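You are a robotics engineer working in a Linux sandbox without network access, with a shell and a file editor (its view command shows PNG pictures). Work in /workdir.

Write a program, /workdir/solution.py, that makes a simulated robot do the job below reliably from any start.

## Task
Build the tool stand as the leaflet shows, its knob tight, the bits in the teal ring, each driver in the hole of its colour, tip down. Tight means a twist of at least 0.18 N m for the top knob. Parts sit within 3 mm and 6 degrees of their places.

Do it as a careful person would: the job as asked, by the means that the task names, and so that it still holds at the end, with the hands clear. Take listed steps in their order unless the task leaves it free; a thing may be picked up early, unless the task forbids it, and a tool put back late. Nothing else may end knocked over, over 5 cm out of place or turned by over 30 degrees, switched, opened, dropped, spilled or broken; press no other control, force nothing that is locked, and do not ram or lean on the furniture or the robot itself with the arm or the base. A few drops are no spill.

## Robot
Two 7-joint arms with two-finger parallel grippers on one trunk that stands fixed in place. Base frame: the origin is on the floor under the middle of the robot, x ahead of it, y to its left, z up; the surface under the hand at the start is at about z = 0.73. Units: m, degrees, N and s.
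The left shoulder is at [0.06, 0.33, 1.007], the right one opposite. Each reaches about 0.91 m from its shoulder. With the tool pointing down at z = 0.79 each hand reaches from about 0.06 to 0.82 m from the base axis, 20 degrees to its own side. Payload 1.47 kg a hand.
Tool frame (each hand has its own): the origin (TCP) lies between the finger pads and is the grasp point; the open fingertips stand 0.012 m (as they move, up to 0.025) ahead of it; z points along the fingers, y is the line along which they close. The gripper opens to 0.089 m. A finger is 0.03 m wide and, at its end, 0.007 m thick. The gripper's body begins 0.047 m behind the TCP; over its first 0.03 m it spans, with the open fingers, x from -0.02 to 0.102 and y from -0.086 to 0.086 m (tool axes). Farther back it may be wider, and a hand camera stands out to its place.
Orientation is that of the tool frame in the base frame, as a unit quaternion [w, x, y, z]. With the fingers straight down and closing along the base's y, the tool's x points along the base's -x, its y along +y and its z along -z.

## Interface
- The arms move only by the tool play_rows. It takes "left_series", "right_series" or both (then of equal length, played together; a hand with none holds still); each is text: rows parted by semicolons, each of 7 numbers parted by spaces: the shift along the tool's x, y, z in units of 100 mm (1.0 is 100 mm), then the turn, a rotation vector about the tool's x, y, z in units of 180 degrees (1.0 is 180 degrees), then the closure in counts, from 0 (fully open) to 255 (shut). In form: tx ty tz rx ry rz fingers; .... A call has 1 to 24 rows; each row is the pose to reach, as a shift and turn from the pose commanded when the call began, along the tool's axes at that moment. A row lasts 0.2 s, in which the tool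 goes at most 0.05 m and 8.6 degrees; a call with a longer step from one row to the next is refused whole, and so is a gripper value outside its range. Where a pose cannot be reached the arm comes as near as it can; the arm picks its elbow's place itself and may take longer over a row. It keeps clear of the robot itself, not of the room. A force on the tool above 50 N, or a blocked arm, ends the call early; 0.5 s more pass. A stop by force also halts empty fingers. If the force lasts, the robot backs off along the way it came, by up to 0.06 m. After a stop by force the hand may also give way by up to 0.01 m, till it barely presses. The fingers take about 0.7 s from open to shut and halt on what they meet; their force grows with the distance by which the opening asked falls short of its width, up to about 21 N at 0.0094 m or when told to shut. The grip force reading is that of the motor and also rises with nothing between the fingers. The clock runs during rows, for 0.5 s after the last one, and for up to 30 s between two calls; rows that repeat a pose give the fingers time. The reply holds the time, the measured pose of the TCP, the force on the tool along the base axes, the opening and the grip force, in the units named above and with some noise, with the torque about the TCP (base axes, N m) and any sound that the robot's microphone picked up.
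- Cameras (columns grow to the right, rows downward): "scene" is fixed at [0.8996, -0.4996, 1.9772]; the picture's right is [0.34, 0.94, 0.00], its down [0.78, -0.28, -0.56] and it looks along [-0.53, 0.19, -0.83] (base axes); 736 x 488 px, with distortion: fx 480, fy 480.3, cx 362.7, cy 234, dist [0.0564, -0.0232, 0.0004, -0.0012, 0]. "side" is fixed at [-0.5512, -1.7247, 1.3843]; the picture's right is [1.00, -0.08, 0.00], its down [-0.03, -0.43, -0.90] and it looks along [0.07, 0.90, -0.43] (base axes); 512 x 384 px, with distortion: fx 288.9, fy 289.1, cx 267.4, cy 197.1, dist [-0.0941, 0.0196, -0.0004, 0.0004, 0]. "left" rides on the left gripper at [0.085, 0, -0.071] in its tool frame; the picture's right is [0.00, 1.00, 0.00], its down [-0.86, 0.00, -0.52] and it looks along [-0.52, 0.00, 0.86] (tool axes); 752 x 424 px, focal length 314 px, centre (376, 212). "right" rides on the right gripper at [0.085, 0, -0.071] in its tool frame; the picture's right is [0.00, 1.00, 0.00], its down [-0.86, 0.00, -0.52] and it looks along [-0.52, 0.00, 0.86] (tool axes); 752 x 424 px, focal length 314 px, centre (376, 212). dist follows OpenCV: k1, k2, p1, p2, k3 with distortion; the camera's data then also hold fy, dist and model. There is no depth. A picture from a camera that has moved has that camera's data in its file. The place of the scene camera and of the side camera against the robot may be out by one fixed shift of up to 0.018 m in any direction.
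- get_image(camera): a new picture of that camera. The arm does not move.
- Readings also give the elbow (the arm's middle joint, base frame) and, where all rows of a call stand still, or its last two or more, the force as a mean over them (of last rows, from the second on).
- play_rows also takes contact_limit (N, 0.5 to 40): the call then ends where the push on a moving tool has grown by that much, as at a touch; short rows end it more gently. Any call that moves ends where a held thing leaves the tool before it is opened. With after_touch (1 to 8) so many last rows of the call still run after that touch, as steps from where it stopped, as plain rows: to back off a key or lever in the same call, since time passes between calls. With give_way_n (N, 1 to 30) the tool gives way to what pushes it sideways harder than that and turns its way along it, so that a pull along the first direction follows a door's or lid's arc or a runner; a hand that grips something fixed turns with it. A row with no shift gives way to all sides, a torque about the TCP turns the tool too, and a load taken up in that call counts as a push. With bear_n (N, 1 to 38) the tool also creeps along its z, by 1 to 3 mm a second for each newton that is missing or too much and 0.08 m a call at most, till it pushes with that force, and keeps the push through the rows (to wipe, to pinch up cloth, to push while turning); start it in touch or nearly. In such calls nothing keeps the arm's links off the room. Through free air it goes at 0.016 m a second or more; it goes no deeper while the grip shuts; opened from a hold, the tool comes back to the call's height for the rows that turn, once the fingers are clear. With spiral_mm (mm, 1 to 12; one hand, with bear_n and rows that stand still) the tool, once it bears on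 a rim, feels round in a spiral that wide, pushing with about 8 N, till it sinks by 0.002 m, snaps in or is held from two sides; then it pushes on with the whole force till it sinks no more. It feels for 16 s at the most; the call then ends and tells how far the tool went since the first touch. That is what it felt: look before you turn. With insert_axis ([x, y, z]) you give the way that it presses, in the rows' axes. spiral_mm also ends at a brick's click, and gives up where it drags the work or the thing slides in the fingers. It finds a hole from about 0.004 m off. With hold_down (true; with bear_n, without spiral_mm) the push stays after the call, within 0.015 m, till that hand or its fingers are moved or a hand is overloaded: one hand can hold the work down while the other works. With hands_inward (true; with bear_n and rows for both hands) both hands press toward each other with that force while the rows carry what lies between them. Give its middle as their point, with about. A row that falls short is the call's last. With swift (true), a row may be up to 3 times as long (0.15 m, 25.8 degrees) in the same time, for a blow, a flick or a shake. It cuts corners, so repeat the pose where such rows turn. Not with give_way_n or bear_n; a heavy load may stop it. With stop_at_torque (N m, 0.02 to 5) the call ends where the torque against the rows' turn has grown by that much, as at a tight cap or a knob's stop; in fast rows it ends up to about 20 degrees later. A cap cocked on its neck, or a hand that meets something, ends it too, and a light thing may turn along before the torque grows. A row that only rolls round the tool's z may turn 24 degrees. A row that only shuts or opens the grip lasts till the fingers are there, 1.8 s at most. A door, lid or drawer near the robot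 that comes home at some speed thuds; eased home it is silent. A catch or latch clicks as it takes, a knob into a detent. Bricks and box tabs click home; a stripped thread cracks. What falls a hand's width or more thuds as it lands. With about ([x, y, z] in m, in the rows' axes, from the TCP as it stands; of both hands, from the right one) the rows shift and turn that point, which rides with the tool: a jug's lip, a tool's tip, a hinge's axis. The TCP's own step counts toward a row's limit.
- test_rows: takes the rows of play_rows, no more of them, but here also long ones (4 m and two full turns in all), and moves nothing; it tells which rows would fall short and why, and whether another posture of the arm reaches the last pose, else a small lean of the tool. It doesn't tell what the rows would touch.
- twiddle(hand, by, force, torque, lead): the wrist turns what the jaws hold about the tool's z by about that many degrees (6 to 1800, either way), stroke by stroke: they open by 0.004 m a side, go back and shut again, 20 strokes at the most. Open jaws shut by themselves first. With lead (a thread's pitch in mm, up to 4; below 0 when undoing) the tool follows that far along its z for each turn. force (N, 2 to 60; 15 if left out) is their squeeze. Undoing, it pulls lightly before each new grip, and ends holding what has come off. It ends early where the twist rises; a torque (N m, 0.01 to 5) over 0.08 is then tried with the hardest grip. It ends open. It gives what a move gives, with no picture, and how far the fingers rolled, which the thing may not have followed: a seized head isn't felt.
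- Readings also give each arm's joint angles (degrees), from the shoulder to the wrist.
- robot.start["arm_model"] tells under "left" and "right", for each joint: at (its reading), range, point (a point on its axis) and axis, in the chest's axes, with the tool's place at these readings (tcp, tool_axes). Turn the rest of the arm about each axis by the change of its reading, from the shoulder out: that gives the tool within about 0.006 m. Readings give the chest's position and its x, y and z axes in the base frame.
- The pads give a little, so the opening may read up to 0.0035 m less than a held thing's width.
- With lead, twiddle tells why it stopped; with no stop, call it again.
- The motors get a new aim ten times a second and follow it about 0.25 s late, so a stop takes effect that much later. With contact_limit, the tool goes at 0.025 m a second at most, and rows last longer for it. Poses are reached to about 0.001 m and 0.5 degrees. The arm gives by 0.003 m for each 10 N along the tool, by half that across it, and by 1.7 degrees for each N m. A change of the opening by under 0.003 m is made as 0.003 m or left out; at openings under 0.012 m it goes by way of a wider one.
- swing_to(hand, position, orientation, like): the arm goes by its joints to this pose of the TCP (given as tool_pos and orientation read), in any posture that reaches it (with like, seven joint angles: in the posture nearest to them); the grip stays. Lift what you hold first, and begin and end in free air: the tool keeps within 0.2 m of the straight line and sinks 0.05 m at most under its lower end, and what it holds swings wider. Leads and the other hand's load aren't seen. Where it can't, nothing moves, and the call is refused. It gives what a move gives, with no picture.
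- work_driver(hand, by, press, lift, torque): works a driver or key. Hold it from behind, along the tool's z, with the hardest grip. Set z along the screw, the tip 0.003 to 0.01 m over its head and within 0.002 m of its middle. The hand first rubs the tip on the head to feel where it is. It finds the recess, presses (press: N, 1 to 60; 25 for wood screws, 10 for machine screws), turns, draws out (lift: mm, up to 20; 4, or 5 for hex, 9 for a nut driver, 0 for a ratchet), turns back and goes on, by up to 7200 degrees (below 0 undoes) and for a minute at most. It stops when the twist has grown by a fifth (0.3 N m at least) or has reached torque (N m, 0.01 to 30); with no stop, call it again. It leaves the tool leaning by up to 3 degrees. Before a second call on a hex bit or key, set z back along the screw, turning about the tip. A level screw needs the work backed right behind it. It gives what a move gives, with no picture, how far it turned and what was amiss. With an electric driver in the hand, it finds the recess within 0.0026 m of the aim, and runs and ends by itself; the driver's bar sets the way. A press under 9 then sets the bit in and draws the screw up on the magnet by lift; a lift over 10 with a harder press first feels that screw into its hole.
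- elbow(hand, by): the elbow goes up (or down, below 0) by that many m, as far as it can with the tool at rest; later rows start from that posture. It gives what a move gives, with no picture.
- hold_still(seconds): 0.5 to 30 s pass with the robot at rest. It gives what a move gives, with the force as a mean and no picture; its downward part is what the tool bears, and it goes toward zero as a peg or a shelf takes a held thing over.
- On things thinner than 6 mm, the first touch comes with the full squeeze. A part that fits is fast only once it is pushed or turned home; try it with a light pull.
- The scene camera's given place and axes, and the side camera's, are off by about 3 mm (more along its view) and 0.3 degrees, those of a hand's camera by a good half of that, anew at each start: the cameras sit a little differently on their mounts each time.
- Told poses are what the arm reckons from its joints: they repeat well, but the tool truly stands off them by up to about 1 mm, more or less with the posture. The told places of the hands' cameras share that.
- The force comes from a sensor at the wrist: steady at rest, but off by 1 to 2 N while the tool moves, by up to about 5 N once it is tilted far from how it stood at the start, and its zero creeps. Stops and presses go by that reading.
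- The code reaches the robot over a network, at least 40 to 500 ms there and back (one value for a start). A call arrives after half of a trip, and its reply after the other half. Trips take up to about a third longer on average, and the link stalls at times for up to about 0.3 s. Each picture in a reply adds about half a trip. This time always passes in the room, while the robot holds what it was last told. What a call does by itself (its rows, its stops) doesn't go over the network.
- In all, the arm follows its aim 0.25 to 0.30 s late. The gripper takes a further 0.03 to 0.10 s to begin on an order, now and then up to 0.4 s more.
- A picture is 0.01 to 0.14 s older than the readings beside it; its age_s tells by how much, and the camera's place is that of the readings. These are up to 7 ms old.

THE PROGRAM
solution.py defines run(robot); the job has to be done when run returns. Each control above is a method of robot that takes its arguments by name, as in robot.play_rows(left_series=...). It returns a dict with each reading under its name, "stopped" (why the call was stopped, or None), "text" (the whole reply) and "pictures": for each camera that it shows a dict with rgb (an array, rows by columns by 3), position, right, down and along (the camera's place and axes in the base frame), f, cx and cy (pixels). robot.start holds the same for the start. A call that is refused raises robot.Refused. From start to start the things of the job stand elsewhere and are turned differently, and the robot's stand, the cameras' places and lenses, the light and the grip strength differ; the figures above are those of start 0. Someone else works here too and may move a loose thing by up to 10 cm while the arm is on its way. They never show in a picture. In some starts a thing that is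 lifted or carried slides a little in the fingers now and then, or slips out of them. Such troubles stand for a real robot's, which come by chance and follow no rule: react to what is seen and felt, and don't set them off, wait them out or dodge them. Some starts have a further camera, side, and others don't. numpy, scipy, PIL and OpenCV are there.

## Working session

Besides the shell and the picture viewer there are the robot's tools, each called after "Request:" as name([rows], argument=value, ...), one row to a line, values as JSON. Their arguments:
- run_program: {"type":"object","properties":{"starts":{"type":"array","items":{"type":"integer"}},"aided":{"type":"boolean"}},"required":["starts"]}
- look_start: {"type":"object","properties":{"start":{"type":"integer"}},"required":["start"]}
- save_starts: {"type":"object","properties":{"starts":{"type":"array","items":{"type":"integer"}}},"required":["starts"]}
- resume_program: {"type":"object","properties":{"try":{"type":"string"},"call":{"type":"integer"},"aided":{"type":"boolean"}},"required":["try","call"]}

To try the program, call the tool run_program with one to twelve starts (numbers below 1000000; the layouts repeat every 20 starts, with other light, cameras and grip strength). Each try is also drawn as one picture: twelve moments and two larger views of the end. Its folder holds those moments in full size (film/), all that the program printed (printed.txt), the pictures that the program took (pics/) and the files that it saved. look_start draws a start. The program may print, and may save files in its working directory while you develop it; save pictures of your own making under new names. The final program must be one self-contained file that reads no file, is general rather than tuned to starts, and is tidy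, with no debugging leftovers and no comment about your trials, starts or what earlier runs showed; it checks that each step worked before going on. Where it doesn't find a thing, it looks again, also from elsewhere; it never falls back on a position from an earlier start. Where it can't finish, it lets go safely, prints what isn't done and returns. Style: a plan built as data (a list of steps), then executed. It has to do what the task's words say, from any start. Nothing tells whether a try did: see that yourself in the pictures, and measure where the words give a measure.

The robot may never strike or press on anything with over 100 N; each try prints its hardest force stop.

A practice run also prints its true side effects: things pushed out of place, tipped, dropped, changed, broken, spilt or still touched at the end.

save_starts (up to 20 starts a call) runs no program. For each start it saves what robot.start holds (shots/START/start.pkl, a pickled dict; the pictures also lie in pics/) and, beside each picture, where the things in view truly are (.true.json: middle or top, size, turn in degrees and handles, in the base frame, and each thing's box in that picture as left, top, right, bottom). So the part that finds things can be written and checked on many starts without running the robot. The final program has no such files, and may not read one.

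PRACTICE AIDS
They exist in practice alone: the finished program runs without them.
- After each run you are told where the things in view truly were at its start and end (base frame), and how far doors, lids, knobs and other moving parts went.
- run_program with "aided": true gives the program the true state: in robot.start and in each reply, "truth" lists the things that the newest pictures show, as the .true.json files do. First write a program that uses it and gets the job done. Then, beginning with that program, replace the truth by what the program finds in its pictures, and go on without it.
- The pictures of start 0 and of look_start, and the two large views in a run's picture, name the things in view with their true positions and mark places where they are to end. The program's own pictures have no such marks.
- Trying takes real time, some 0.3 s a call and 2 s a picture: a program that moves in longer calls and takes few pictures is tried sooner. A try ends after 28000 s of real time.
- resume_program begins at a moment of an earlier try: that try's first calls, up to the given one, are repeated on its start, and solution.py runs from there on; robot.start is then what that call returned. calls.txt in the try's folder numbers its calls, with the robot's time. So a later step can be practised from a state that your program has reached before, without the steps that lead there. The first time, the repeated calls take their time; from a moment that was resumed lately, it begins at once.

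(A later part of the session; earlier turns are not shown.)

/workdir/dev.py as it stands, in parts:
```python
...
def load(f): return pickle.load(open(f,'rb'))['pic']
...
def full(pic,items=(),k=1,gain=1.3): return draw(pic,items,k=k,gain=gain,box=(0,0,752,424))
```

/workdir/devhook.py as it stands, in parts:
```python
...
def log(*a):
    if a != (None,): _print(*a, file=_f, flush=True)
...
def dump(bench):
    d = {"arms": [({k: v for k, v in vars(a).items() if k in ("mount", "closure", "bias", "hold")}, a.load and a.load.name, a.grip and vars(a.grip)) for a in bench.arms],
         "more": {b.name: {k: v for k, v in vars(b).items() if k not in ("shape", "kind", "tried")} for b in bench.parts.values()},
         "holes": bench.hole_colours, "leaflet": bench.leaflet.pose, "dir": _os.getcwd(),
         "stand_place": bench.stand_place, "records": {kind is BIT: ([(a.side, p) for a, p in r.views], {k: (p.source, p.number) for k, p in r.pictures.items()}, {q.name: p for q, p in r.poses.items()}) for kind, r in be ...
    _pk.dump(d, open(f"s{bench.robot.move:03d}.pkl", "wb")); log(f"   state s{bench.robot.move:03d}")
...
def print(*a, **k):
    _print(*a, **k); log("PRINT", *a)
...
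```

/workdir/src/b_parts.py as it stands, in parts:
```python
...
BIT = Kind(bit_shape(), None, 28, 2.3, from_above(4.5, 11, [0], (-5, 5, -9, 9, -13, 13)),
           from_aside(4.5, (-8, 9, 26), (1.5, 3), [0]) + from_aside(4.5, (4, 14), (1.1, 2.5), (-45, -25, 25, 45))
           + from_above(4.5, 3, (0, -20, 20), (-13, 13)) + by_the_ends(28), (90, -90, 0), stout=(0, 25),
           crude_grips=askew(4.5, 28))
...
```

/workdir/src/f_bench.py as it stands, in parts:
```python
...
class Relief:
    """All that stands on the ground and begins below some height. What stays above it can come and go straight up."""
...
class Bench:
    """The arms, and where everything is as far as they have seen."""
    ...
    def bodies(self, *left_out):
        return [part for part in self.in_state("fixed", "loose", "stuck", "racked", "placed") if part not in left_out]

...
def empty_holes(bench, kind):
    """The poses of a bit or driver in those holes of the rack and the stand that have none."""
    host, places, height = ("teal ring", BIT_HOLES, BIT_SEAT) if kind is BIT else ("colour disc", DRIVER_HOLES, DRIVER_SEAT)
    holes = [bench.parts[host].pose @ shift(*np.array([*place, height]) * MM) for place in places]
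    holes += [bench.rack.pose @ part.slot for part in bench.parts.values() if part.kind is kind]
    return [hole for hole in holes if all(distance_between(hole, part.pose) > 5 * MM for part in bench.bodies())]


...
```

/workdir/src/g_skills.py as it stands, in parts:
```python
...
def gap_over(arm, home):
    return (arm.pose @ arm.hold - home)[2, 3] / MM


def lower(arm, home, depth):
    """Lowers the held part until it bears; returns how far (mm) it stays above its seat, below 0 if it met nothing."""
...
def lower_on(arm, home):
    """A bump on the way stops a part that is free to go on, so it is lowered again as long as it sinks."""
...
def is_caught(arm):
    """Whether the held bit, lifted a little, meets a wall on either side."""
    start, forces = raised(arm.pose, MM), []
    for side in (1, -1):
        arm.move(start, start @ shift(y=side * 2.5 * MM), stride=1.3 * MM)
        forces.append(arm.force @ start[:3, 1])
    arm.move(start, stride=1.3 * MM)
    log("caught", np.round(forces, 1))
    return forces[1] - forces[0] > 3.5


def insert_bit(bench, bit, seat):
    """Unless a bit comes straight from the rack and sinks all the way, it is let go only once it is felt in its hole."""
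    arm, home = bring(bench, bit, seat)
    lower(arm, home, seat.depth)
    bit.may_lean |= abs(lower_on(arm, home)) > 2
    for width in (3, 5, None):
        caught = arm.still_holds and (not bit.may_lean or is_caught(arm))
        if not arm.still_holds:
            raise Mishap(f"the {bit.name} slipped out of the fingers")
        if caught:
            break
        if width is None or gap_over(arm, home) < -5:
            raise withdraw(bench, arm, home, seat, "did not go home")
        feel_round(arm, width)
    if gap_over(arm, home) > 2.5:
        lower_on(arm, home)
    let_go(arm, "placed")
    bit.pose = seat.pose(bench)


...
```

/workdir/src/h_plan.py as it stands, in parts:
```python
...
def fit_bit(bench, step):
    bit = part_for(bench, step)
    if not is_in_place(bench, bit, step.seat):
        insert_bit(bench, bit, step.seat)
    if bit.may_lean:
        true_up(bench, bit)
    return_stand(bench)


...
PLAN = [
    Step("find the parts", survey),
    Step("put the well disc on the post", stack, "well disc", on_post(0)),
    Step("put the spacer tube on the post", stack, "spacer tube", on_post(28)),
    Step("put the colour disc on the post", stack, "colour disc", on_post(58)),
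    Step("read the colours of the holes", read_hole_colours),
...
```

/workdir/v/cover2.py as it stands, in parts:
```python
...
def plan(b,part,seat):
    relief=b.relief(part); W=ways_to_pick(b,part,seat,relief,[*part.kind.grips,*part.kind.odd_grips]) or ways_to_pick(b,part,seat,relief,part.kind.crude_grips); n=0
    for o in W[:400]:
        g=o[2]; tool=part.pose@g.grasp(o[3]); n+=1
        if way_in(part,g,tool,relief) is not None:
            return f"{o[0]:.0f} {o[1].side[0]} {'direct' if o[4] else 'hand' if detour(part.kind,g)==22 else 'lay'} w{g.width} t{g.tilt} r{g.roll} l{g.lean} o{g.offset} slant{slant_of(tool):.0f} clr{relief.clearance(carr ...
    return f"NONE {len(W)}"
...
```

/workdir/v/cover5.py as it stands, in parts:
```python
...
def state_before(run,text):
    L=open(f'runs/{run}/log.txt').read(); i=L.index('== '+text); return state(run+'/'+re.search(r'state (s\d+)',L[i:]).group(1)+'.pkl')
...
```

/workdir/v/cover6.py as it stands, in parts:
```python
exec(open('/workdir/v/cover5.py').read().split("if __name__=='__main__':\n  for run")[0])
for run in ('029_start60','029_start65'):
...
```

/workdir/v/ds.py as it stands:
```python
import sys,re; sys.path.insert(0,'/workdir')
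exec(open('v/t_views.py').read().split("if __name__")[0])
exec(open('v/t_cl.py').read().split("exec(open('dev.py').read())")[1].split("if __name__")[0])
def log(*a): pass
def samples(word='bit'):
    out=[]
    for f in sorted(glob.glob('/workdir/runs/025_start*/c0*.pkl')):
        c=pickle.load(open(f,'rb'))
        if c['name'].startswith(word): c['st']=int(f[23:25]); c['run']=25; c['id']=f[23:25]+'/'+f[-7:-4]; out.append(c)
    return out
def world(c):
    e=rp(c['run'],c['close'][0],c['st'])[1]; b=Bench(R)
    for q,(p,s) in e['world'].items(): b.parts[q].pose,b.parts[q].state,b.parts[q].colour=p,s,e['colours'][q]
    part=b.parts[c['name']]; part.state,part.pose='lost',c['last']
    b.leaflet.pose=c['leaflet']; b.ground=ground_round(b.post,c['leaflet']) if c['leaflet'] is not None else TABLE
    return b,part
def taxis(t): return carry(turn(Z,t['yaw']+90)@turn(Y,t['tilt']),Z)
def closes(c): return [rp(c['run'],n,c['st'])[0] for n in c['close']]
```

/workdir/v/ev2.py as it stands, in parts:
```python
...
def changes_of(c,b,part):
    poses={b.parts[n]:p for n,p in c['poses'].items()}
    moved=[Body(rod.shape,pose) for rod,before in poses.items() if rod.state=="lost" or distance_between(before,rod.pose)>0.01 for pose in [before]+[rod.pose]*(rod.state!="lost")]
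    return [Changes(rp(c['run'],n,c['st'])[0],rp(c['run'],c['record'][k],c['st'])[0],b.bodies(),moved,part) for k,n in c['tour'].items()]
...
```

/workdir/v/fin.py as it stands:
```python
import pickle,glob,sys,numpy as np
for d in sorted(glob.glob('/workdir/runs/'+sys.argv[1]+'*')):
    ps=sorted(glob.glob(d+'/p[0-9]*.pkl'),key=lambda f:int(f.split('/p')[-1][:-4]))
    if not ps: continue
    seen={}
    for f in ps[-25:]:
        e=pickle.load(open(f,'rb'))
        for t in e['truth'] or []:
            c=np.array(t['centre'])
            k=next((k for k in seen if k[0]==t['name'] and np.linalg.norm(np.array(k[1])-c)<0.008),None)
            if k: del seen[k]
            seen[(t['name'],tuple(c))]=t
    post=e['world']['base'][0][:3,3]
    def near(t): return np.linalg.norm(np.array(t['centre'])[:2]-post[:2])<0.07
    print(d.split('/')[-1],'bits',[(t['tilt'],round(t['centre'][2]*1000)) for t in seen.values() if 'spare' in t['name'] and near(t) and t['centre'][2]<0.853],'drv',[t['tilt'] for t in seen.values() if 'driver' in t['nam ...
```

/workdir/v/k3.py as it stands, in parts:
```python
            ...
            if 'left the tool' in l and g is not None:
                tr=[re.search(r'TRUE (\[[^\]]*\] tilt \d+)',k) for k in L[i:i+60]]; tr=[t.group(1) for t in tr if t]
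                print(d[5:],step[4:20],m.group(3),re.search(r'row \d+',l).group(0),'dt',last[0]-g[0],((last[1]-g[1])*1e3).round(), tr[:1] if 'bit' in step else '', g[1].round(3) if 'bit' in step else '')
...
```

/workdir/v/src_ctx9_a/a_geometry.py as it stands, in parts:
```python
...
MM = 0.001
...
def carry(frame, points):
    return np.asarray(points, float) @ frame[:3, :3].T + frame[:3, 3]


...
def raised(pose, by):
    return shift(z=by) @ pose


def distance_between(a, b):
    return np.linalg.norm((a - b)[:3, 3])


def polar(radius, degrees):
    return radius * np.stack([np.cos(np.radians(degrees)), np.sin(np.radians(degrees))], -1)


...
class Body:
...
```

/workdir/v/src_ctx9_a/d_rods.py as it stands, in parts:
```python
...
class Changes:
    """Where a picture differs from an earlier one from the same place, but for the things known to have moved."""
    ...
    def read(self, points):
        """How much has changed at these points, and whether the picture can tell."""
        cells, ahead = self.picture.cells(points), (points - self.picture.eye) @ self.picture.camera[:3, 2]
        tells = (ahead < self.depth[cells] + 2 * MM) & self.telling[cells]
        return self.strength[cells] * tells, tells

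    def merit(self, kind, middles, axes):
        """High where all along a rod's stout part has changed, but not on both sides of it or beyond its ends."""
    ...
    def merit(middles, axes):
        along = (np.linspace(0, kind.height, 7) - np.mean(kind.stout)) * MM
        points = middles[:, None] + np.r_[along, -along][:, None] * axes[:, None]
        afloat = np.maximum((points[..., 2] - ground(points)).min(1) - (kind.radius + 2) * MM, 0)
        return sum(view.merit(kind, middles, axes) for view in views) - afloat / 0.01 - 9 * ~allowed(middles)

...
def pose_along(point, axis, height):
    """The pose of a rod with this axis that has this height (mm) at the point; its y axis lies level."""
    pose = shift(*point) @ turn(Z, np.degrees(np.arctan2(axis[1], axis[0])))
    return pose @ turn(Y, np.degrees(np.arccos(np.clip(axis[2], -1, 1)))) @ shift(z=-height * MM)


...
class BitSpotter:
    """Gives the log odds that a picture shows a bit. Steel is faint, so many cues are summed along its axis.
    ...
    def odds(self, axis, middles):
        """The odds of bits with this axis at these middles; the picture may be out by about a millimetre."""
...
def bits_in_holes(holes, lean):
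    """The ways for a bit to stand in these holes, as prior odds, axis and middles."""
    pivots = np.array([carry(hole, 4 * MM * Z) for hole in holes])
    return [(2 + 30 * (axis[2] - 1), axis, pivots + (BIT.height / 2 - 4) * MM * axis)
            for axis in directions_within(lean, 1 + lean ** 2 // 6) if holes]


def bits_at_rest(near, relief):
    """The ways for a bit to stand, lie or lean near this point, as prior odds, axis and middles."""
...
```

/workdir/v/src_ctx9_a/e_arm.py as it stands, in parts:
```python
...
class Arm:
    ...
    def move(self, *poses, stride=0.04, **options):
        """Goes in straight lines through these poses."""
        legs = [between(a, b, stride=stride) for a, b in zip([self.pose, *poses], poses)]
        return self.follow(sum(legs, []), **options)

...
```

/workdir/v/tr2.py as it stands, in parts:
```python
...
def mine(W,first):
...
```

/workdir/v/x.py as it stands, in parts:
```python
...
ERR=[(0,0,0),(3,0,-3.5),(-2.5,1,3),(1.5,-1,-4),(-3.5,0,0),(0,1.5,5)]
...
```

Request:
resume_program(try="029_start65", call=159, aided=true)

```text
start 65: the program ran to its end; ended at 772 s after 227 calls; force stops 0; side effects: none; picture: runs/030_start65/film.png
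truly, at the start (base frame, m): well disc middle [0.432, 0.067, 0.744], turned 93.0 degrees; spacer tube middle [0.35, -0.192, 0.745], turned -44.0 degrees; colour disc middle [0.598, 0.105, 0.741], turned 89.0 degrees; bit ring middle [0.4, -0.36, 0.741], turned -37.0 degrees; precision driver middle [0.614, -0.277, 0.795], turned -90.0 degrees; precision driver middle [0.576, -0.313, 0.795], turned -90.0 degrees; precision driver middle [0.614, -0.349, 0.795], turned -90.0 degrees; precision driver middle [0.576, -0.241, 0.795], turned -90.0 degrees; precision driver middle [0.576, -0.349, 0.795], turned -90.0 degrees; precision driver middle [0.614, -0.313, 0.795], turned -90.0 degrees; precision driver middle [0.576, -0.277, 0.795], turned -90.0 degrees; precision driver middle [0.614, -0.241, 0.795], turned -90.0 degrees; spare bit middle [0.498, -0.232, 0.748], turned -90.0 degrees; spare bit middle [0.498, -0.257, 0.748], turned -90.0 degrees; spare bit middle [0.498, -0.282, 0.748], turned -90.0 degrees; spare bit middle [0.498, -0.307, 0.748], turned -90.0 degrees
truly, at the end (base frame, m): well disc middle [0.539, -0.089, 0.762], turned -90.0 degrees; spacer tube middle [0.538, -0.089, 0.791], turned -105.0 degrees; colour disc middle [0.539, -0.09, 0.817], turned -90.0 degrees; bit ring middle [0.539, -0.09, 0.839], turned -89.0 degrees; precision driver middle [0.614, -0.277, 0.795], turned -90.0 degrees; precision driver middle [0.576, -0.313, 0.795], turned -90.0 degrees; precision driver middle [0.614, -0.349, 0.795], turned -90.0 degrees; precision driver middle [0.576, -0.241, 0.795], turned -90.0 degrees; precision driver middle [0.576, -0.349, 0.795], turned -90.0 degrees; precision driver middle [0.614, -0.313, 0.795], turned -90.0 degrees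; precision driver middle [0.576, -0.277, 0.795], turned -90.0 degrees; precision driver middle [0.614, -0.241, 0.795], turned -90.0 degrees; spare bit middle [0.508, -0.091, 0.846], turned 11.0 degrees; spare bit middle [0.524, -0.116, 0.846], turned -116.0 degrees; top knob middle [0.539, -0.089, 0.861], turned 14.0 degrees; loudspeaker middle [0.39, -0.445, 0.743], turned -90.0 degrees
```

```bash
cd /workdir && cat > v/bl.sh <<'E'
#!/bin/bash
grep -E "^==|^ERR|^lower|^caught|^pinch|since the first|^PRINT|^INSPECT|^    bit|Error|^DROP|^found|TRUE-held" runs/$1/log.txt | sed 's/.*J\[[^]]*\]//; s/stopped in row . ([a-z]* hand)//; s/the [a-z]* tool went since the first touch//; s/np.float64//g; s/  */ /g; s/\(^lower[^]]*]\).*/\1/; s/ #[0-9]* pic [a-z]* TRUE-held(tool)/held/; s/ mine.*//' | awk '/^==/{printf "\n"} {printf "%s | ", $0}' | cut -c1-${W:-600}; echo
E
chmod +x v/bl.sh; v/bl.sh 030_start65; python3 v/fin.py 030
```

```text
== put bit 6 in the teal ring | held [ 0.7 0.3 -1.3] tilt 0 | ERR [0. 0. 0.] | lower True [ 0.44 0.05 -0.75] | caught [-3.4 0.2] | pinch bit 6 215 -7 2.8 | pinch bit 6 265 -7 2.8 | 
== put bit 5 in the teal ring | held [ 0.5 0.1 -1.2] tilt 0 | ERR [ 3. 0. -3.5] | lower True [ 0.15 -0.39 2.61] | lower on [ 0.39 -0.34 2.56] | caught [-0.1 -0.1] |  : it sank and bears again, or is held from two sides : [-0.0047, 0.0011, -0.0072] | caught [-2.6 1.7] | pinch bit 5 155 -7 2.8 | pinch bit 5 205 -7 2.8 | 
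== put bit 4 in the teal ring | held [-0. 0.4 -0.5] tilt 0 | ERR [-2.5 1. 3. ] | lower True [ 1.18 -0.22 9.27] | lower on [1.21 0.21 9.25] | caught [ 0. -0.2] |  : it sank and bears again, or is held from two sides : [-0.0041, 0.0017, -0.0073] | caught [-5.4 -0.7] | pinch bit 4 275 -7 2.8 | pinch bit 4 325 -7 2.8 | 
== put bit 3 in the teal ring | held [ 1. 0.4 -0. ] tilt 0 | ERR [ 1.5 -1. -4. ] | lower True [-0.86 0.42 1.03] | caught [-0.6 3.7] | pinch bit 3 275 7 2.8 | pinch bit 3 325 7 2.8 | 
== put bit 2 in the teal ring | held [-0.1 -0.8 -0.8] tilt 1 | ERR [-3.5 0. 0. ] | lower True [ 1.5 -0.01 6.97] | lower on [ 0.87 -0.6 6.98] | caught [1. 0.8] |  : it sank and bears again, or is held from two sides : [-0.0056, 0.0012, -0.007] | caught [-1.7 0.5] |  : it sank and bears again, or is held from two sides : [-0.0031, -0.0005, -0.0006] | caught [-1.9 2.4] | pinch bit 2 330 -7 2.8 | pinch bit 2 380 -7 2.8 | 
== put bit 1 in the teal ring | held [13.9 26.4 17.2] tilt 0 | ERR [0. 1.5 5. ] | lower True [ 0.55 0.01 11.88] | lower on [ 0.32 -0.19 11.88] | caught [-0.7 -0.9] |  : it sank and bears again, or is held from two sides : [-0.0041, 0.0012, -0.007] | caught [-3.3 1.4] | lower on [-2.51 1.49 4.89] | lower on [-2.52 1.43 4.9 ] | pinch bit 1 215 7 2.8 | pinch bit 1 265 7 2.8 | 
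== see that the bits stand in the teal ring | INSPECT [374, 377, 380, 383] |  bit 1 7 |  bit 2 19 |  bit 3 9 |  bit 4 5 |  bit 5 14 |  bit 6 12 | 

030_start65 bits [(0, 846), (0, 846), (0, 846), (0, 846), (0, 846)] drv []
```

```bash
cd /workdir && python3 - <<'E'
def sub(p,a,b,new):
    s=open(p).read(); i=s.index(a); j=s.index(b,i) if b else i+len(a)
    open(p,'w').write(s[:i]+new+s[j:])
g='src/g_skills.py'
sub(g,'forces[1] - forces[0] > 3.5',None,'forces[1] - forces[0] > 1.4')
sub(g,'''    if gap_over(arm, home) > 2.5:
        lower_on(arm, home)
''',None,'''    if bit.may_lean:
        arm.move(raised(arm.pose, -8 * MM), stride=MM, contact_limit=4)
''')
E
cat v/ev2.py | head -40; grep -c CLOSER runs/02[589]*/log.txt | tr '\n' ' '; cat v/ev1.py 2>/dev/null | head -40
```

```text
exec(open('/workdir/v/ds.py').read())
cv2.setNumThreads(1)
def changes_of(c,b,part):
    poses={b.parts[n]:p for n,p in c['poses'].items()}
    moved=[Body(rod.shape,pose) for rod,before in poses.items() if rod.state=="lost" or distance_between(before,rod.pose)>0.01 for pose in [before]+[rod.pose]*(rod.state!="lost")]
    return [Changes(rp(c['run'],n,c['st'])[0],rp(c['run'],c['record'][k],c['st'])[0],b.bodies(),moved,part) for k,n in c['tour'].items()]
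def err(pose,t,kind):
    if not t: return ''
    A=taxis(t); a=pose[:3,2]; ang=min(np.degrees(np.arccos(min(1,abs(a@A)))),np.degrees(np.arccos(min(1,abs(a@(A*(-1,-1,1)))))))
    return f"({np.linalg.norm(carry(pose,(0,0,kind.height/2*MM))-t['centre'])/MM:.0f},{ang:.0f})"
if __name__=='__main__':
  for c in samples('driver')[int(sys.argv[1])::2]:
    t=c['truth']; b,part=world(c); t0=time.time(); g=c['guess']; mid=carry(g,(0,0,.0705)); pics=closes(c)[:3]
    out=[likeliest_driver([pose_along(mid,way*g[:3,2],70.5)],pics,b.bodies(part)) for way in (1,-1)]
    print(c['id'],t and t['tilt'],'m%.1f'%c['suspect'][0],*[f"{f.support:.2f}/{f.points}{err(f.pose,t,DRIVER)}" for f in sorted(out,key=lambda f:-f.support)],'%.0fs'%(time.time()-t0),flush=True)
runs/025_start27/log.txt:0 runs/025_start28/log.txt:0 runs/025_start29/log.txt:0 runs/025_start30/log.txt:0 runs/025_start31/log.txt:0 runs/025_start32/log.txt:0 runs/025_start33/log.txt:0 runs/025_start34/log.txt:0 runs/025_start35/log.txt:0 runs/025_start36/log.txt:0 runs/025_start38/log.txt:0 runs/025_start39/log.txt:0 runs/028_start41/log.txt:22 runs/028_start42/log.txt:9 runs/028_start43/log.txt:10 runs/028_start44/log.txt:27 runs/028_start47/log.txt:20 runs/028_start51/log.txt:12 runs/029_start60/log.txt:67 runs/029_start61/log.txt:4 runs/029_start62/log.txt:0 runs/029_start63/log.txt:0 runs/029_start64/log.txt:2 runs/029_start65/log.txt:0 exec(open('/workdir/v/ds.py').read()); exec(open('/workdir/v/bits.py').read()); exec(open('/workdir/v/bits2.py').read())
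cv2.setNumThreads(1)
W=pickle.load(open('v/mined.pkl','rb'))[2]; half=int(sys.argv[1]); out={}
for c in samples()[half::2]:
    t=c['truth']; b,part=world(c); t0=time.time()
    g=c['guess']; mid=carry(g,(0,0,.0125))
    oth=b.bodies(part); fs=[BitFinder(p,oth) for p in closes(c)]
    T=trials_for(mid,g[:3,2],low_relief([o for o in oth],mid[2]+0.008),empty_holes(b,BIT))
    R_={k:best_of(fs,W,v) for k,v in T.items()}; out[c['id']]=(R_,t)
    def show(k):
        s,m,a=R_[k]
        if m is None: return f"{k} -"
        if not t: return f"{k} {s:.0f}"
        A=taxis(t); ang=min(np.degrees(np.arccos(min(1,abs(a@A)))),np.degrees(np.arccos(min(1,abs(a@(A*(-1,-1,1)))))))
        return f"{k} {s:.0f}({np.linalg.norm(m-t['centre'])/MM:.0f},{ang:.0f})"
    print(c['id'],t and t['tilt'],*[show(k) for k in sorted(R_,key=lambda k:-R_[k][0]) if R_[k][1] is not None][:3],'%.0fs'%(time.time()-t0),flush=True)
pickle.dump(out,open(f'v/ev{half}.pkl','wb'))
```

```bash
cd /workdir && cat > v/ev4.py <<'E'
exec(open('/workdir/v/ev2.py').read().split("if __name__")[0])
import ast
def events():
    for c in samples():
        b,part=world(c); g=c['guess']
        yield c['id'],(lambda c=c,b=b,part=part:(changes_of(c,b,part),closes(c))),b,part,carry(g,(0,0,.0125)),g[:3,2],c['truth']
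    for d in sorted(glob.glob('runs/028_*')+glob.glob('runs/029_*')):
        run,st=int(d[5:8]),int(d[14:]); L=open(d+'/log.txt').read().split('\n'); ch=None; cnt=0
        for i,l in enumerate(L):
            if l.startswith('CHANGES'): ch=[ast.literal_eval(x) for x in re.findall(r'\{[^}]*\}',l)]; k=0
            if l.startswith('suspect'): fresh=True; k=k+1 if ch else 0
            if l.startswith('CLOSER bit'):
                use=ch is not None and fresh and k==1; fresh=False
                if not use: continue
                cnt+=1
                if cnt>7: break
                pics,mid,ax=[ast.literal_eval(x) for x in re.findall(r'\[[^\]]*\]',l)]
                if not pics: continue
                name=l[7:12]; e=rp(run,pics[0],st)[1]; b=Bench(R)
                for q,(p,s) in e['world'].items(): b.parts[q].pose,b.parts[q].state=p,s
                part=b.parts[name]; part.state='lost'
                known=[q.middle for q in b.bodies()]
                ts=[t for n in pics+list(ch[0].values()) for t in rp(run,n,st)[1]['truth'] if 'spare' in t['name'] and min(np.linalg.norm(x-t['centre']) for x in known)>.006]
                t=min(ts,key=lambda t:np.linalg.norm(np.array(t['centre'])-mid),default=None)
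                def get(run=run,st=st,ch=ch,pics=pics,b=b,part=part):
                    w=rp(run,list(ch[1].values())[0],st)[1]['world']
                    moved=[Body(b.parts[n].shape,pose) for n,(before,s) in w.items() for q in [b.parts[n]] if before is not None and (q.state=='lost' or distance_between(before,q.pose)>.005) for pose in [before]+[q.pose]*(q.state!='lost')]
                    return [Changes(rp(run,n,st)[0],rp(run,ch[1][k],st)[0],b.bodies(),moved,part) for k,n in ch[0].items() if k in ch[1]],[rp(run,n,st)[0] for n in pics]
                yield f'{run}.{st}/{pics[0]}',get,b,part,np.array(mid),np.array(ax),t
if __name__=='__main__':
  import os; os.makedirs('v/e4',exist_ok=True)
  for i,(id_,get,b,part,mid,ax,t) in enumerate(events()):
    if i%2!=int(sys.argv[1]): continue
    t0=time.time(); changes,pics=get(); oth=b.bodies(part); S=[BitSpotter(p,oth) for p in pics]
    holes=[h for h in empty_holes(b,BIT) if np.linalg.norm(carry(h,.0125*Z)-mid)<.025]
    rows=[]
    for prior,axis,M in bits_in_holes(holes,20)+bits_at_rest(mid,Relief(oth,below=mid[2]+.008)):
        if len(M):
            o=sum(s.odds(axis,M) for s in S); keep=(o>o.max()-4)|(np.linalg.norm(M-mid,axis=1)<.006); M,o=M[keep],o[keep]
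            m=sum(v.merit(BIT,M-.0015*axis,np.tile(axis,(len(M),1))) for v in changes)
            rows.append(np.c_[M,np.tile(axis,(len(M),1)),np.full(len(M),prior),o,m].astype(np.float32))
    pickle.dump(dict(id=id_,rows=np.concatenate(rows),t=t,mid=mid,ax=ax,post=b.post),open(f'v/e4/{i:03d}.pkl','wb')); print(i,id_,sum(map(len,rows)),'%.0fs'%(time.time()-t0),flush=True)
E
(OMP_NUM_THREADS=1 python3 v/ev4.py 0 > v/e4_0.txt 2>&1 &); OMP_NUM_THREADS=1 timeout 560 python3 v/ev4.py 1 > v/e4_1.txt 2>&1; tail -n3 v/e4_0.txt v/e4_1.txt
```

```text
==> v/e4_0.txt <==
42 36/205 62873 23s
44 36/317 72392 28s
46 36/425 63868 25s

==> v/e4_1.txt <==
47 36/482 105253 40s
49 38/231 39355 10s
51 38/360 60685 37s
```

```bash
cd /workdir && sed -i "s/    if i%2!=int(sys.argv\[1\]): continue/    if i%2!=int(sys.argv[1]) or os.path.exists(f'v\/e4\/{i:03d}.pkl'): continue/" v/ev4.py; pgrep -f "ev4.py" ; OMP_NUM_THREADS=1 timeout 570 python3 v/ev4.py 1 >> v/e4_1.txt 2>&1; tail -n2 v/e4_0.txt v/e4_1.txt; pgrep -f ev4.py
```

```text
10278
==> v/e4_0.txt <==
100 29.60/1022 54858 15s
102 29.64/246 60134 8s

==> v/e4_1.txt <==
99 29.60/908 43411 12s
101 29.61/276 77308 22s
```

```bash
cd /workdir && cat > v/ev5.py <<'E'
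import pickle,glob,numpy as np,sys
E=[pickle.load(open(f,'rb')) for f in sorted(glob.glob('/workdir/v/e4/*.pkl'))]
def tax(t):
    y,l=np.radians([t['yaw']+90,t['tilt']]); return np.array([np.cos(y)*np.sin(l),np.sin(y)*np.sin(l),np.cos(l)])
def err(r,t):
    A=tax(t); a=r[3:6]; d=r[:3]-t['centre']
    ang=np.degrees(np.arccos(min(1,max(abs(a@A),abs(a@(A*(-1,-1,1))))))); al=abs(d@a); return np.linalg.norm(d-(d@a)*a)*1e3,al*1e3,ang
def good(e_): return e_[0]<3.5 and e_[1]<5.5 and e_[2]<15
def run(f,show=False):
    ok=n=0; S=[]
    for e in E:
        R=e['rows']; s=f(R); r=R[s.argmax()]; t=e['t']
        pos=t is not None and np.linalg.norm(e['mid']-t['centre'])<.02
        g=pos and good(err(r,t)); ok+=g; n+=pos; S.append((s.max(),g))
        if show and not g: print(e['id'],'pos' if pos else 'neg','%.1f'%s.max(),r[6:].round(1),t and (np.round(err(r,t)),t['tilt'],(1e3*(t['centre']-e['post'])).round()),'sus %.0f'%(1e3*np.linalg.norm(e['mid']-t['centre'])) if t else '')
    S=np.array(S); return ok,n,np.percentile(S[S[:,1]>0,0],[5,20,50]).round(1),np.sort(S[S[:,1]==0,0])[::-1][:8].round(1)
if __name__=='__main__':
  for w in (0,3,5,8,12,20,100): print(w,run(lambda R:R[:,6]+R[:,7]+w*(R[:,8]-1)))
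  run(lambda R:R[:,6]+R[:,7]+8*(R[:,8]-1),True)
E
python3 v/ev5.py
```

```text
0 (np.int64(71), np.int64(91), array([1. , 5. , 9.8]), array([30.5, 14.5, 13.5, 12.5, 10. ,  7.6,  5.8,  5.4], dtype=float32))
3 (np.int64(74), np.int64(91), array([ 1.9,  5.4, 10.5]), array([32.8, 18.6, 16. , 11.8, 10.7,  7. ,  6.8,  6.4], dtype=float32))
5 (np.int64(76), np.int64(91), array([ 0.8,  5.6, 11.2]), array([34.3, 22. , 17. , 14.3, 13.4,  9.3,  8.3,  7.5], dtype=float32))
8 (np.int64(82), np.int64(91), array([-2.1,  2.9, 13.1]), array([36.6, 27.3, 19.6, 18.6, 15.9, 13.7, 12.9,  8.6], dtype=float32))
12 (np.int64(83), np.int64(91), array([-6.1,  1.8, 16.7]), array([39.6, 34.2, 27.1, 21.4, 19.6, 19.5, 19. , 13.5], dtype=float32))
20 (np.int64(83), np.int64(91), array([-13.8,   1.7,  23.7]), array([48.2, 47.3, 42.9, 31.3, 31.2, 28.6, 28.2, 21.2], dtype=float32))
100 (np.int64(77), np.int64(91), array([-90.5,   8.8, 100.2]), array([208.2, 201.7, 187.7, 157.5, 148.3, 143.1, 134.5, 133.4],
      dtype=float32))
27/332 neg 36.6 [ 0.  30.5  1.8] None 
28/289 pos -2.5 [0.  1.6 0.5] (array([ 8.,  4., 80.]), 29, array([ -42., -161.,   22.])) sus 3
29/401 neg -4.3 [0.  2.5 0.1] None 
29/461 neg 15.9 [0.  8.9 1.9] None 
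32/457 neg 12.9 [0.  0.7 2.5] None 
34/338 pos -6.9 [0.  0.  0.1] (array([18.,  3., 15.]), 90, array([ 16., -65.,   1.])) sus 1
34/529 neg 8.6 [0.  0.7 2. ] None 
35/398 pos -1.0 [-4.  11.6 -0.1] (array([ 8.,  5., 12.]), 110, array([ -19., -155.,    9.])) sus 12
36/425 pos 3.1 [-4.   0.4  1.8] (array([ 2.,  0., 24.]), 76, array([-41., -72.,   5.])) sus 6
38/487 neg 18.6 [ 0.  14.5  1.5] None 
28.41/215 pos 0.5 [-4.  -0.8  1.7] (array([ 1.,  6., 33.]), 151, array([ 14.,  23., 115.])) sus 4
28.41/688 pos -0.3 [ 0.  -2.1  1.2] (array([ 4.,  3., 86.]), 61, array([-43., -34.,  85.])) sus 4
28.42/471 neg 13.7 [0.  2.  2.5] None 
28.44/225 pos 1.7 [ 0.  -4.6  1.8] (array([ 3.,  7., 11.]), 92, array([ 1., 57., 85.])) sus 4
28.44/648 neg -8.0 [ 0.  -0.1  0. ] (array([294., 134.,  87.]), 12, array([ -41., -189.,   19.])) sus 336
28.44/738 pos 2.1 [0.8 9.2 0. ] (array([ 0.,  2., 19.]), 12, array([ -41., -189.,   19.])) sus 4
28.44/926 neg -7.7 [0. 0. 0.] None 
28.47/572 neg -11.7 [ 0.  -5.   0.2] (array([230., 222.,  90.]), 0, array([ -41., -191.,   18.])) sus 324
28.47/860 neg 19.6 [0.  5.4 2.8] None 
28.51/734 neg 27.3 [ 0.  13.3  2.7] None 
29.60/430 pos -1.6 [0.  4.7 0.2] (array([ 3., 13.,  0.]), 90, array([-2., 42., 85.])) sus 3
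```

```bash
cd /workdir && cat > v/zz.py <<'E'
import pickle,glob,numpy as np
for d in sorted(glob.glob('runs/029_*')+glob.glob('runs/028_start4[14]')+glob.glob('runs/026_start1[13]')):
    ps=sorted(glob.glob(d+'/s[0-9]*.pkl'),key=lambda f:int(f.split('/s')[-1][:-4]))
    o=[]
    for f in ps[1:]:
        m=pickle.load(open(f,'rb'))['more']; o.append(round(m['base']['pose'][2,3]*1e3-730,1))
    z=lambda n:round(m[n]['pose'][2,3]*1e3-m['base']['pose'][2,3]*1e3,1)
    print(d[5:],*o[::2],'|',z('well disc'),z('colour disc'),z('teal ring'),'rack',round(m['rack']['pose'][2,3]*1e3-730,1))
E
python3 v/zz.py; grep -n "^TABLE" src/*.py
```

```text
026_start11 -0.6 -0.3 -0.0 -0.1 -0.1 -0.4 -0.2 -0.0 -0.2 0.2 -0.2 0.0 0.8 | 17.8 75.8 97.3 rack -0.0
026_start13 -0.5 0.1 0.2 0.2 0.2 0.1 0.0 0.2 0.1 -0.1 -0.0 0.0 | 17.7 75.8 97.4 rack -0.5
028_start41 -0.5 -0.0 -0.3 -0.7 -0.7 -0.6 -0.4 -0.0 0.1 | 17.7 75.6 97.4 rack -0.9
028_start44 -0.5 -0.7 -0.7 -1.0 -1.0 -0.5 -0.9 -0.7 | 17.7 75.5 97.4 rack -1.4
029_start60 -0.1 0.7 1.1 -1.3 -1.3 -1.0 -1.0 -0.9 -0.6 -0.6 -0.6 -0.0 -0.2 -0.3 -0.9 | 17.7 75.9 97.5 rack -1.2
029_start61 -0.6 -1.4 -1.3 -1.1 -1.1 -0.7 -0.9 -1.3 -0.9 -1.1 -0.9 -1.2 0.2 | 17.7 76.0 97.3 rack -0.2
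029_start62 0.2 0.3 0.1 0.6 0.6 0.2 0.4 0.4 0.7 0.4 0.6 0.6 0.7 | 17.8 75.8 97.6 rack -0.2
029_start63 -0.2 -0.1 -0.1 -0.1 -0.1 -0.2 -0.4 -0.1 0.4 0.2 0.1 0.1 0.0 | 17.7 75.9 97.5 rack -0.8
029_start64 -0.1 -0.1 -0.1 0.1 0.1 0.3 0.3 0.3 0.2 0.4 0.4 0.3 0.3 | 17.6 75.9 97.5 rack -0.5
029_start65 -1.0 0.1 -0.1 -0.3 -0.3 -0.1 -0.0 -0.1 0.4 0.0 -0.1 -0.4 -0.1 | 17.7 76.0 97.6 rack -0.6
src/a_geometry.py:13:TABLE = 0.73
```

```bash
cd /workdir && cat > v/ev6.py <<'E'
exec(open('/workdir/v/ev5.py').read().split("if __name__")[0])
for e in E:
    t=e['t']
    if t and t['centre'][2]>0.77 and np.linalg.norm(e['mid']-t['centre'])<.02:
        R=e['rows']; A=tax(t); near=(np.linalg.norm(R[:,:3]-t['centre'],axis=1)<.004)&(np.abs(R[:,3:6]@A)>.97)
        s=R[:,6]+R[:,7]+8*(R[:,8]-1); r=R[s.argmax()]
        print(e['id'],t['tilt'],(1e3*(t['centre']-e['post'])).round(),'best',r[6:].round(1),np.round(err(r,t)),'near',near.sum() and (R[near][s[near].argmax(),6:].round(1),R[near,8].max().round(1)),'maxmerit',R[:,8].max().round(1),np.round(err(R[R[:,8].argmax()],t)),'sus',np.round(err(np.r_[e['mid'],e['ax']],t)))
for w in (6,8,10):
  for fl in (-99,-4,0): print(w,fl,run(lambda R:R[:,6]+np.maximum(R[:,7],fl+0.2*(R[:,7]-fl) if fl>-50 else -99)+w*(R[:,8]-1))[:3])
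E
python3 v/ev6.py | sed 's/np.float32//g; s/np.int64//g; s/array//g; s/, dtype=float32//g'
```

```text
30/329 90 [  7.  17. 111.] best [0.  4.3 1.6] [2. 1. 1.] near (([0. , 4.3, 1.6]), (1.8)) maxmerit 1.8 [0. 0. 9.] sus [1. 2. 4.]
32/340 0 [  7. -43.  95.] best [0.  7.4 1.4] [0. 0. 0.] near (([0. , 7.4, 1.4]), (1.7)) maxmerit 1.8 [ 1.  1. 14.] sus [2. 0. 4.]
35/163 90 [ 12.  26. 111.] best [ 0.  -1.7  2. ] [2. 1. 1.] near (([ 0. , -1.7,  2. ]), (2.2)) maxmerit 2.2 [2. 1. 7.] sus [ 2.  1. 22.]
35/458 15 [-17. -28. 116.] best [1.4 7.5 0.7] [ 0.  1. 11.] near (([  1.8, -14.3,   0.1]), (0.1)) maxmerit 0.8 [13.  3. 60.] sus [1. 0. 4.]
36/370 0 [  9. -42.  96.] best [0.  4.6 2. ] [1. 1. 0.] near (([0. , 4.6, 2. ]), (2.2)) maxmerit 2.2 [ 2.  0. 13.] sus [1. 0. 0.]
28.41/215 151 [ 14.  23. 115.] best [-4.  -0.8  1.7] [ 1.  6. 33.] near (([  0.8, -11.8,  -0. ]), (-0.0)) maxmerit 2.1 [ 5.  7. 30.] sus [ 4.  2. 28.]
28.41/317 90 [ 20.  15. 112.] best [0.  6.7 1.8] [3. 5. 7.] near (([0. , 3.4, 1.8]), (2.1)) maxmerit 2.1 [3. 1. 7.] sus [1. 3. 4.]
28.41/379 90 [ 20.  -5. 112.] best [0.  4.9 1.5] [3. 4. 1.] near (([0. , 1.7, 1.6]), (2.0)) maxmerit 2.0 [3. 3. 1.] sus [1. 2. 5.]
28.41/688 61 [-43. -34.  85.] best [ 0.  -2.1  1.2] [ 4.  3. 86.] near (([ -4. , -18.2,   0.1]), (0.2)) maxmerit 1.8 [ 5.  5. 81.] sus [ 4.  2. 73.]
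28.44/225 92 [ 1. 57. 85.] best [ 0.  -4.6  1.8] [ 3.  7. 11.] near (([  0. , -12.4,   2.2]), (2.2)) maxmerit 2.2 [2. 5. 4.] sus [2. 3. 3.]
28.47/748 0 [  9. -59.  96.] best [0.  7.2 2.5] [0. 1. 0.] near (([0. , 7.2, 2.5]), (2.5)) maxmerit 2.5 [1. 1. 0.] sus [1. 0. 4.]
29.60/430 90 [-2. 42. 85.] best [0.  4.7 0.2] [ 3. 13.  0.] near (([ 0. , -9.3,  1.6]), (1.8)) maxmerit 1.8 [2. 1. 5.] sus [3. 1. 6.]
29.60/516 90 [-2. 41. 85.] best [ 0.  -2.   1.7] [3. 2. 0.] near (([ 0. , -2. ,  1.7]), (1.8)) maxmerit 1.9 [3. 5. 0.] sus [3. 3. 8.]
29.60/653 90 [-2. 41. 85.] best [ 0.  -5.5  1.2] [ 2.  3. 15.] near (([  0. , -10.8,   1.7]), (1.8)) maxmerit 1.9 [ 3.  4. 10.] sus [4. 2. 7.]
29.60/796 90 [-1. 41. 85.] best [ 0.  -7.1  1.7] [2. 1. 3.] near (([ 0. , -7.1,  1.7]), (2.0)) maxmerit 2.0 [2. 3. 3.] sus [1. 4. 3.]
29.60/908 90 [-1. 41. 85.] best [ 0.  -7.7  1.8] [2. 1. 3.] near (([ 0. , -7.7,  1.8]), (1.8)) maxmerit 1.9 [2. 4. 3.] sus [2. 3. 7.]
29.60/1022 90 [-1. 41. 85.] best [ 0.  -6.9  1.8] [2. 0. 3.] near (([ 0. , -6.9,  1.8]), (1.8)) maxmerit 1.9 [3. 4. 2.] sus [3. 5. 4.]
6 -99 ((81), (91), ([-2.1,  4.1, 11.6]))
6 -4 ((84), (91), ([-0.5,  3.3, 11.4]))
6 0 ((85), (91), ([ 0.1,  4.4, 11.3]))
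8 -99 ((82), (91), ([-2.1,  2.9, 13.1]))
8 -4 ((85), (91), ([-2. ,  2.7, 12.9]))
8 0 ((85), (91), ([-1.4,  5.2, 13. ]))
10 -99 ((82), (91), ([-3.6,  2.1, 15. ]))
10 -4 ((85), (91), ([-4. ,  3.8, 14.7]))
10 0 ((85), (91), ([-3.4,  5.3, 14.9]))
```

```bash
cd /workdir && cat >> v/ev6.py <<'E'
print()
for w in (6,7,8):
  for cl in (-3,-4,-5,-9): print(w,cl,run(lambda R:R[:,6]+np.maximum(R[:,7],0.2*R[:,7])+np.maximum(w*(R[:,8]-1),cl))[:3])
run(lambda R:R[:,6]+np.maximum(R[:,7],0.2*R[:,7])+np.maximum(7*(R[:,8]-1),-5),True)
E
python3 v/ev6.py | sed 's/np.float32//g; s/np.int64//g; s/array//g; s/, dtype=float32//g' | sed -n '27,$p' | grep -v None
cat > v/cover7.py <<'E'
exec(open('/workdir/v/cover5.py').read().split("if __name__=='__main__':\n  for run")[0])
b=state_before('029_start62','put bit 3'); bit=b.parts['bit 3']; seat=[s for s in PLAN if s.part=='bit 3'][0].seat
half=int(sys.argv[1])
for z,rs in ((81.5,(25,34,42,50,58)),(26.3,(28,40,50,58)))[half:half+1]:
  for r in rs:
    for ang in (0,45,90):
      if r+14*np.cos(np.radians(ang))>70 or r-14*np.cos(np.radians(ang))<18: continue
      out=[]
      for phi in (-100,190,100):
        a=np.r_[polar(1,phi+ang),0]; bit.pose,bit.state=pose_along(b.post+np.r_[polar(r,phi),z+2.1]*MM,a,14),'loose'
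        out.append(plan(b,bit,seat).replace('w4.5 ','')[:52])
      print(z,r,ang,' | '.join(out),flush=True)
E
(OMP_NUM_THREADS=1 timeout 550 python3 v/cover7.py 1 > v/c7_1.txt 2>&1 &); OMP_NUM_THREADS=1 timeout 550 python3 v/cover7.py 0; cat v/c7_1.txt
```

```text
6 -3 ((85), (91), ([ 2.4,  4.9, 11.3]))
6 -4 ((85), (91), ([ 1.7,  4.9, 11.3]))
6 -5 ((85), (91), ([ 0.8,  4.9, 11.3]))
6 -9 ((85), (91), ([ 0.1,  4.4, 11.3]))
7 -3 ((85), (91), ([ 2.5,  5.7, 12. ]))
7 -4 ((85), (91), ([ 1.7,  5.7, 12. ]))
7 -5 ((85), (91), ([ 0.7,  5.3, 12. ]))
7 -9 ((85), (91), ([-0.9,  4.5, 12. ]))
8 -3 ((85), (91), ([ 2.5,  6.5, 13.1]))
8 -4 ((85), (91), ([ 1.7,  6.2, 13.1]))
8 -5 ((85), (91), ([ 0.7,  5.7, 13.1]))
8 -9 ((85), (91), ([-1.4,  5.2, 13. ]))
28/289 pos -2.0 [0.  1.6 0.5] (([ 8.,  4., 80.]), 29, ([ -42., -161.,   22.])) sus 3
35/398 pos 2.6 [-4.  11.6 -0.1] (([ 8.,  5., 12.]), 110, ([ -19., -155.,    9.])) sus 12
36/425 pos 6.3 [  0.  -24.3   2.6] (([ 7.,  4., 22.]), 76, ([-41., -72.,   5.])) sus 6
28.41/215 pos 3.0 [ 0.  -9.6  1.7] (([ 5.,  6., 29.]), 151, ([ 14.,  23., 115.])) sus 4
28.41/688 pos 3.2 [  0.  -10.7   1.8] (([ 3.,  5., 90.]), 61, ([-43., -34.,  85.])) sus 4
28.44/648 neg -5.0 [ 0.   0.  -0.8] (([322.,   8.,  82.]), 12, ([ -41., -189.,   19.])) sus 336
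28.44/738 pos 5.0 [0.8 9.2 0. ] (([ 0.,  2., 19.]), 12, ([ -41., -189.,   19.])) sus 4
28.47/572 neg -6.0 [ 0.  -5.  -0.7] (([134., 301.,  90.]), 0, ([ -41., -191.,   18.])) sus 324
81.5 25 90 NONE 0 | NONE 0 | NONE 0
81.5 34 0 NONE 0 | NONE 0 | NONE 0
81.5 34 45 NONE 0 | NONE 0 | NONE 0
81.5 34 90 NONE 0 | NONE 0 | NONE 0
81.5 42 0 64 r lay t90 r168 l0 o14 slant0 clr0.7 #1/8 | 60 r lay t90 r0 l0 o0.0 slant0 clr0.2 #1/4 | 60 r lay t90 r0 l0 o0.0 slant0 clr0.2 #1/4
81.5 42 45 57 r lay t90 r-132 l0 o14 slant0 clr1.6 #1/16 | 53 r lay t90 r48 l0 o-14 slant0 clr2.0 #1/16 | 53 r lay t90 r48 l0 o-14 slant0 clr2.0 #1/16
81.5 42 90 46 l lay w28 t90 r90 l0 o-14.2 slant0 clr4.4 #1/6 | 44 r lay w28 t90 r90 l0 o-14.2 slant0 clr4.7 #1/6 | 44 r lay w28 t90 r90 l0 o-14.2 slant0 clr4.7 #1/6
81.5 50 0 40 r lay t-90 r0 l0 o0.0 slant0 clr6.6 #1/6 | 39 r lay t90 r0 l0 o0.0 slant0 clr6.5 #1/6 | 40 r lay t90 r0 l0 o0.0 slant0 clr6.7 #1/4
81.5 50 45 43 r lay t90 r-144 l0 o10 slant0 clr4.8 #1/101 | 60 l lay t90 r0 l0 o0.0 slant0 clr0.2 #1/3 | 43 r lay t90 r36 l0 o-10 slant0 clr5.3 #1/101
81.5 50 90 41 l lay w28 t90 r90 l0 o-13 slant0 clr10.8 #1/15 | 39 r lay w28 t90 r90 l0 o-13 slant0 clr10.7 #1/14 | 40 r lay w28 t90 r90 l0 o-13 slant0 clr10.9 #1/15
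81.5 58 45 39 r lay t-90 r0 l0 o0.0 slant0 clr6.6 #1/8 | 40 l lay t90 r0 l0 o0.0 slant0 clr6.5 #1/10 | 42 r lay t90 r0 l0 o0.0 slant0 clr4.1 #1/9
81.5 58 90 41 l lay w28 t90 r90 l0 o-13 slant0 clr10.8 #1/97 | 39 r lay w28 t90 r90 l0 o-13 slant0 clr10.7 #1/105 | 40 r lay w28 t90 r90 l0 o-13 slant0 clr10.9 #1/105
26.3 28 45 NONE 0 | NONE 0 | NONE 0
26.3 28 90 NONE 0 | NONE 0 | NONE 0
26.3 40 0 NONE 0 | NONE 0 | NONE 0
26.3 40 45 NONE 0 | NONE 0 | NONE 0
26.3 40 90 NONE 0 | NONE 0 | NONE 0
```

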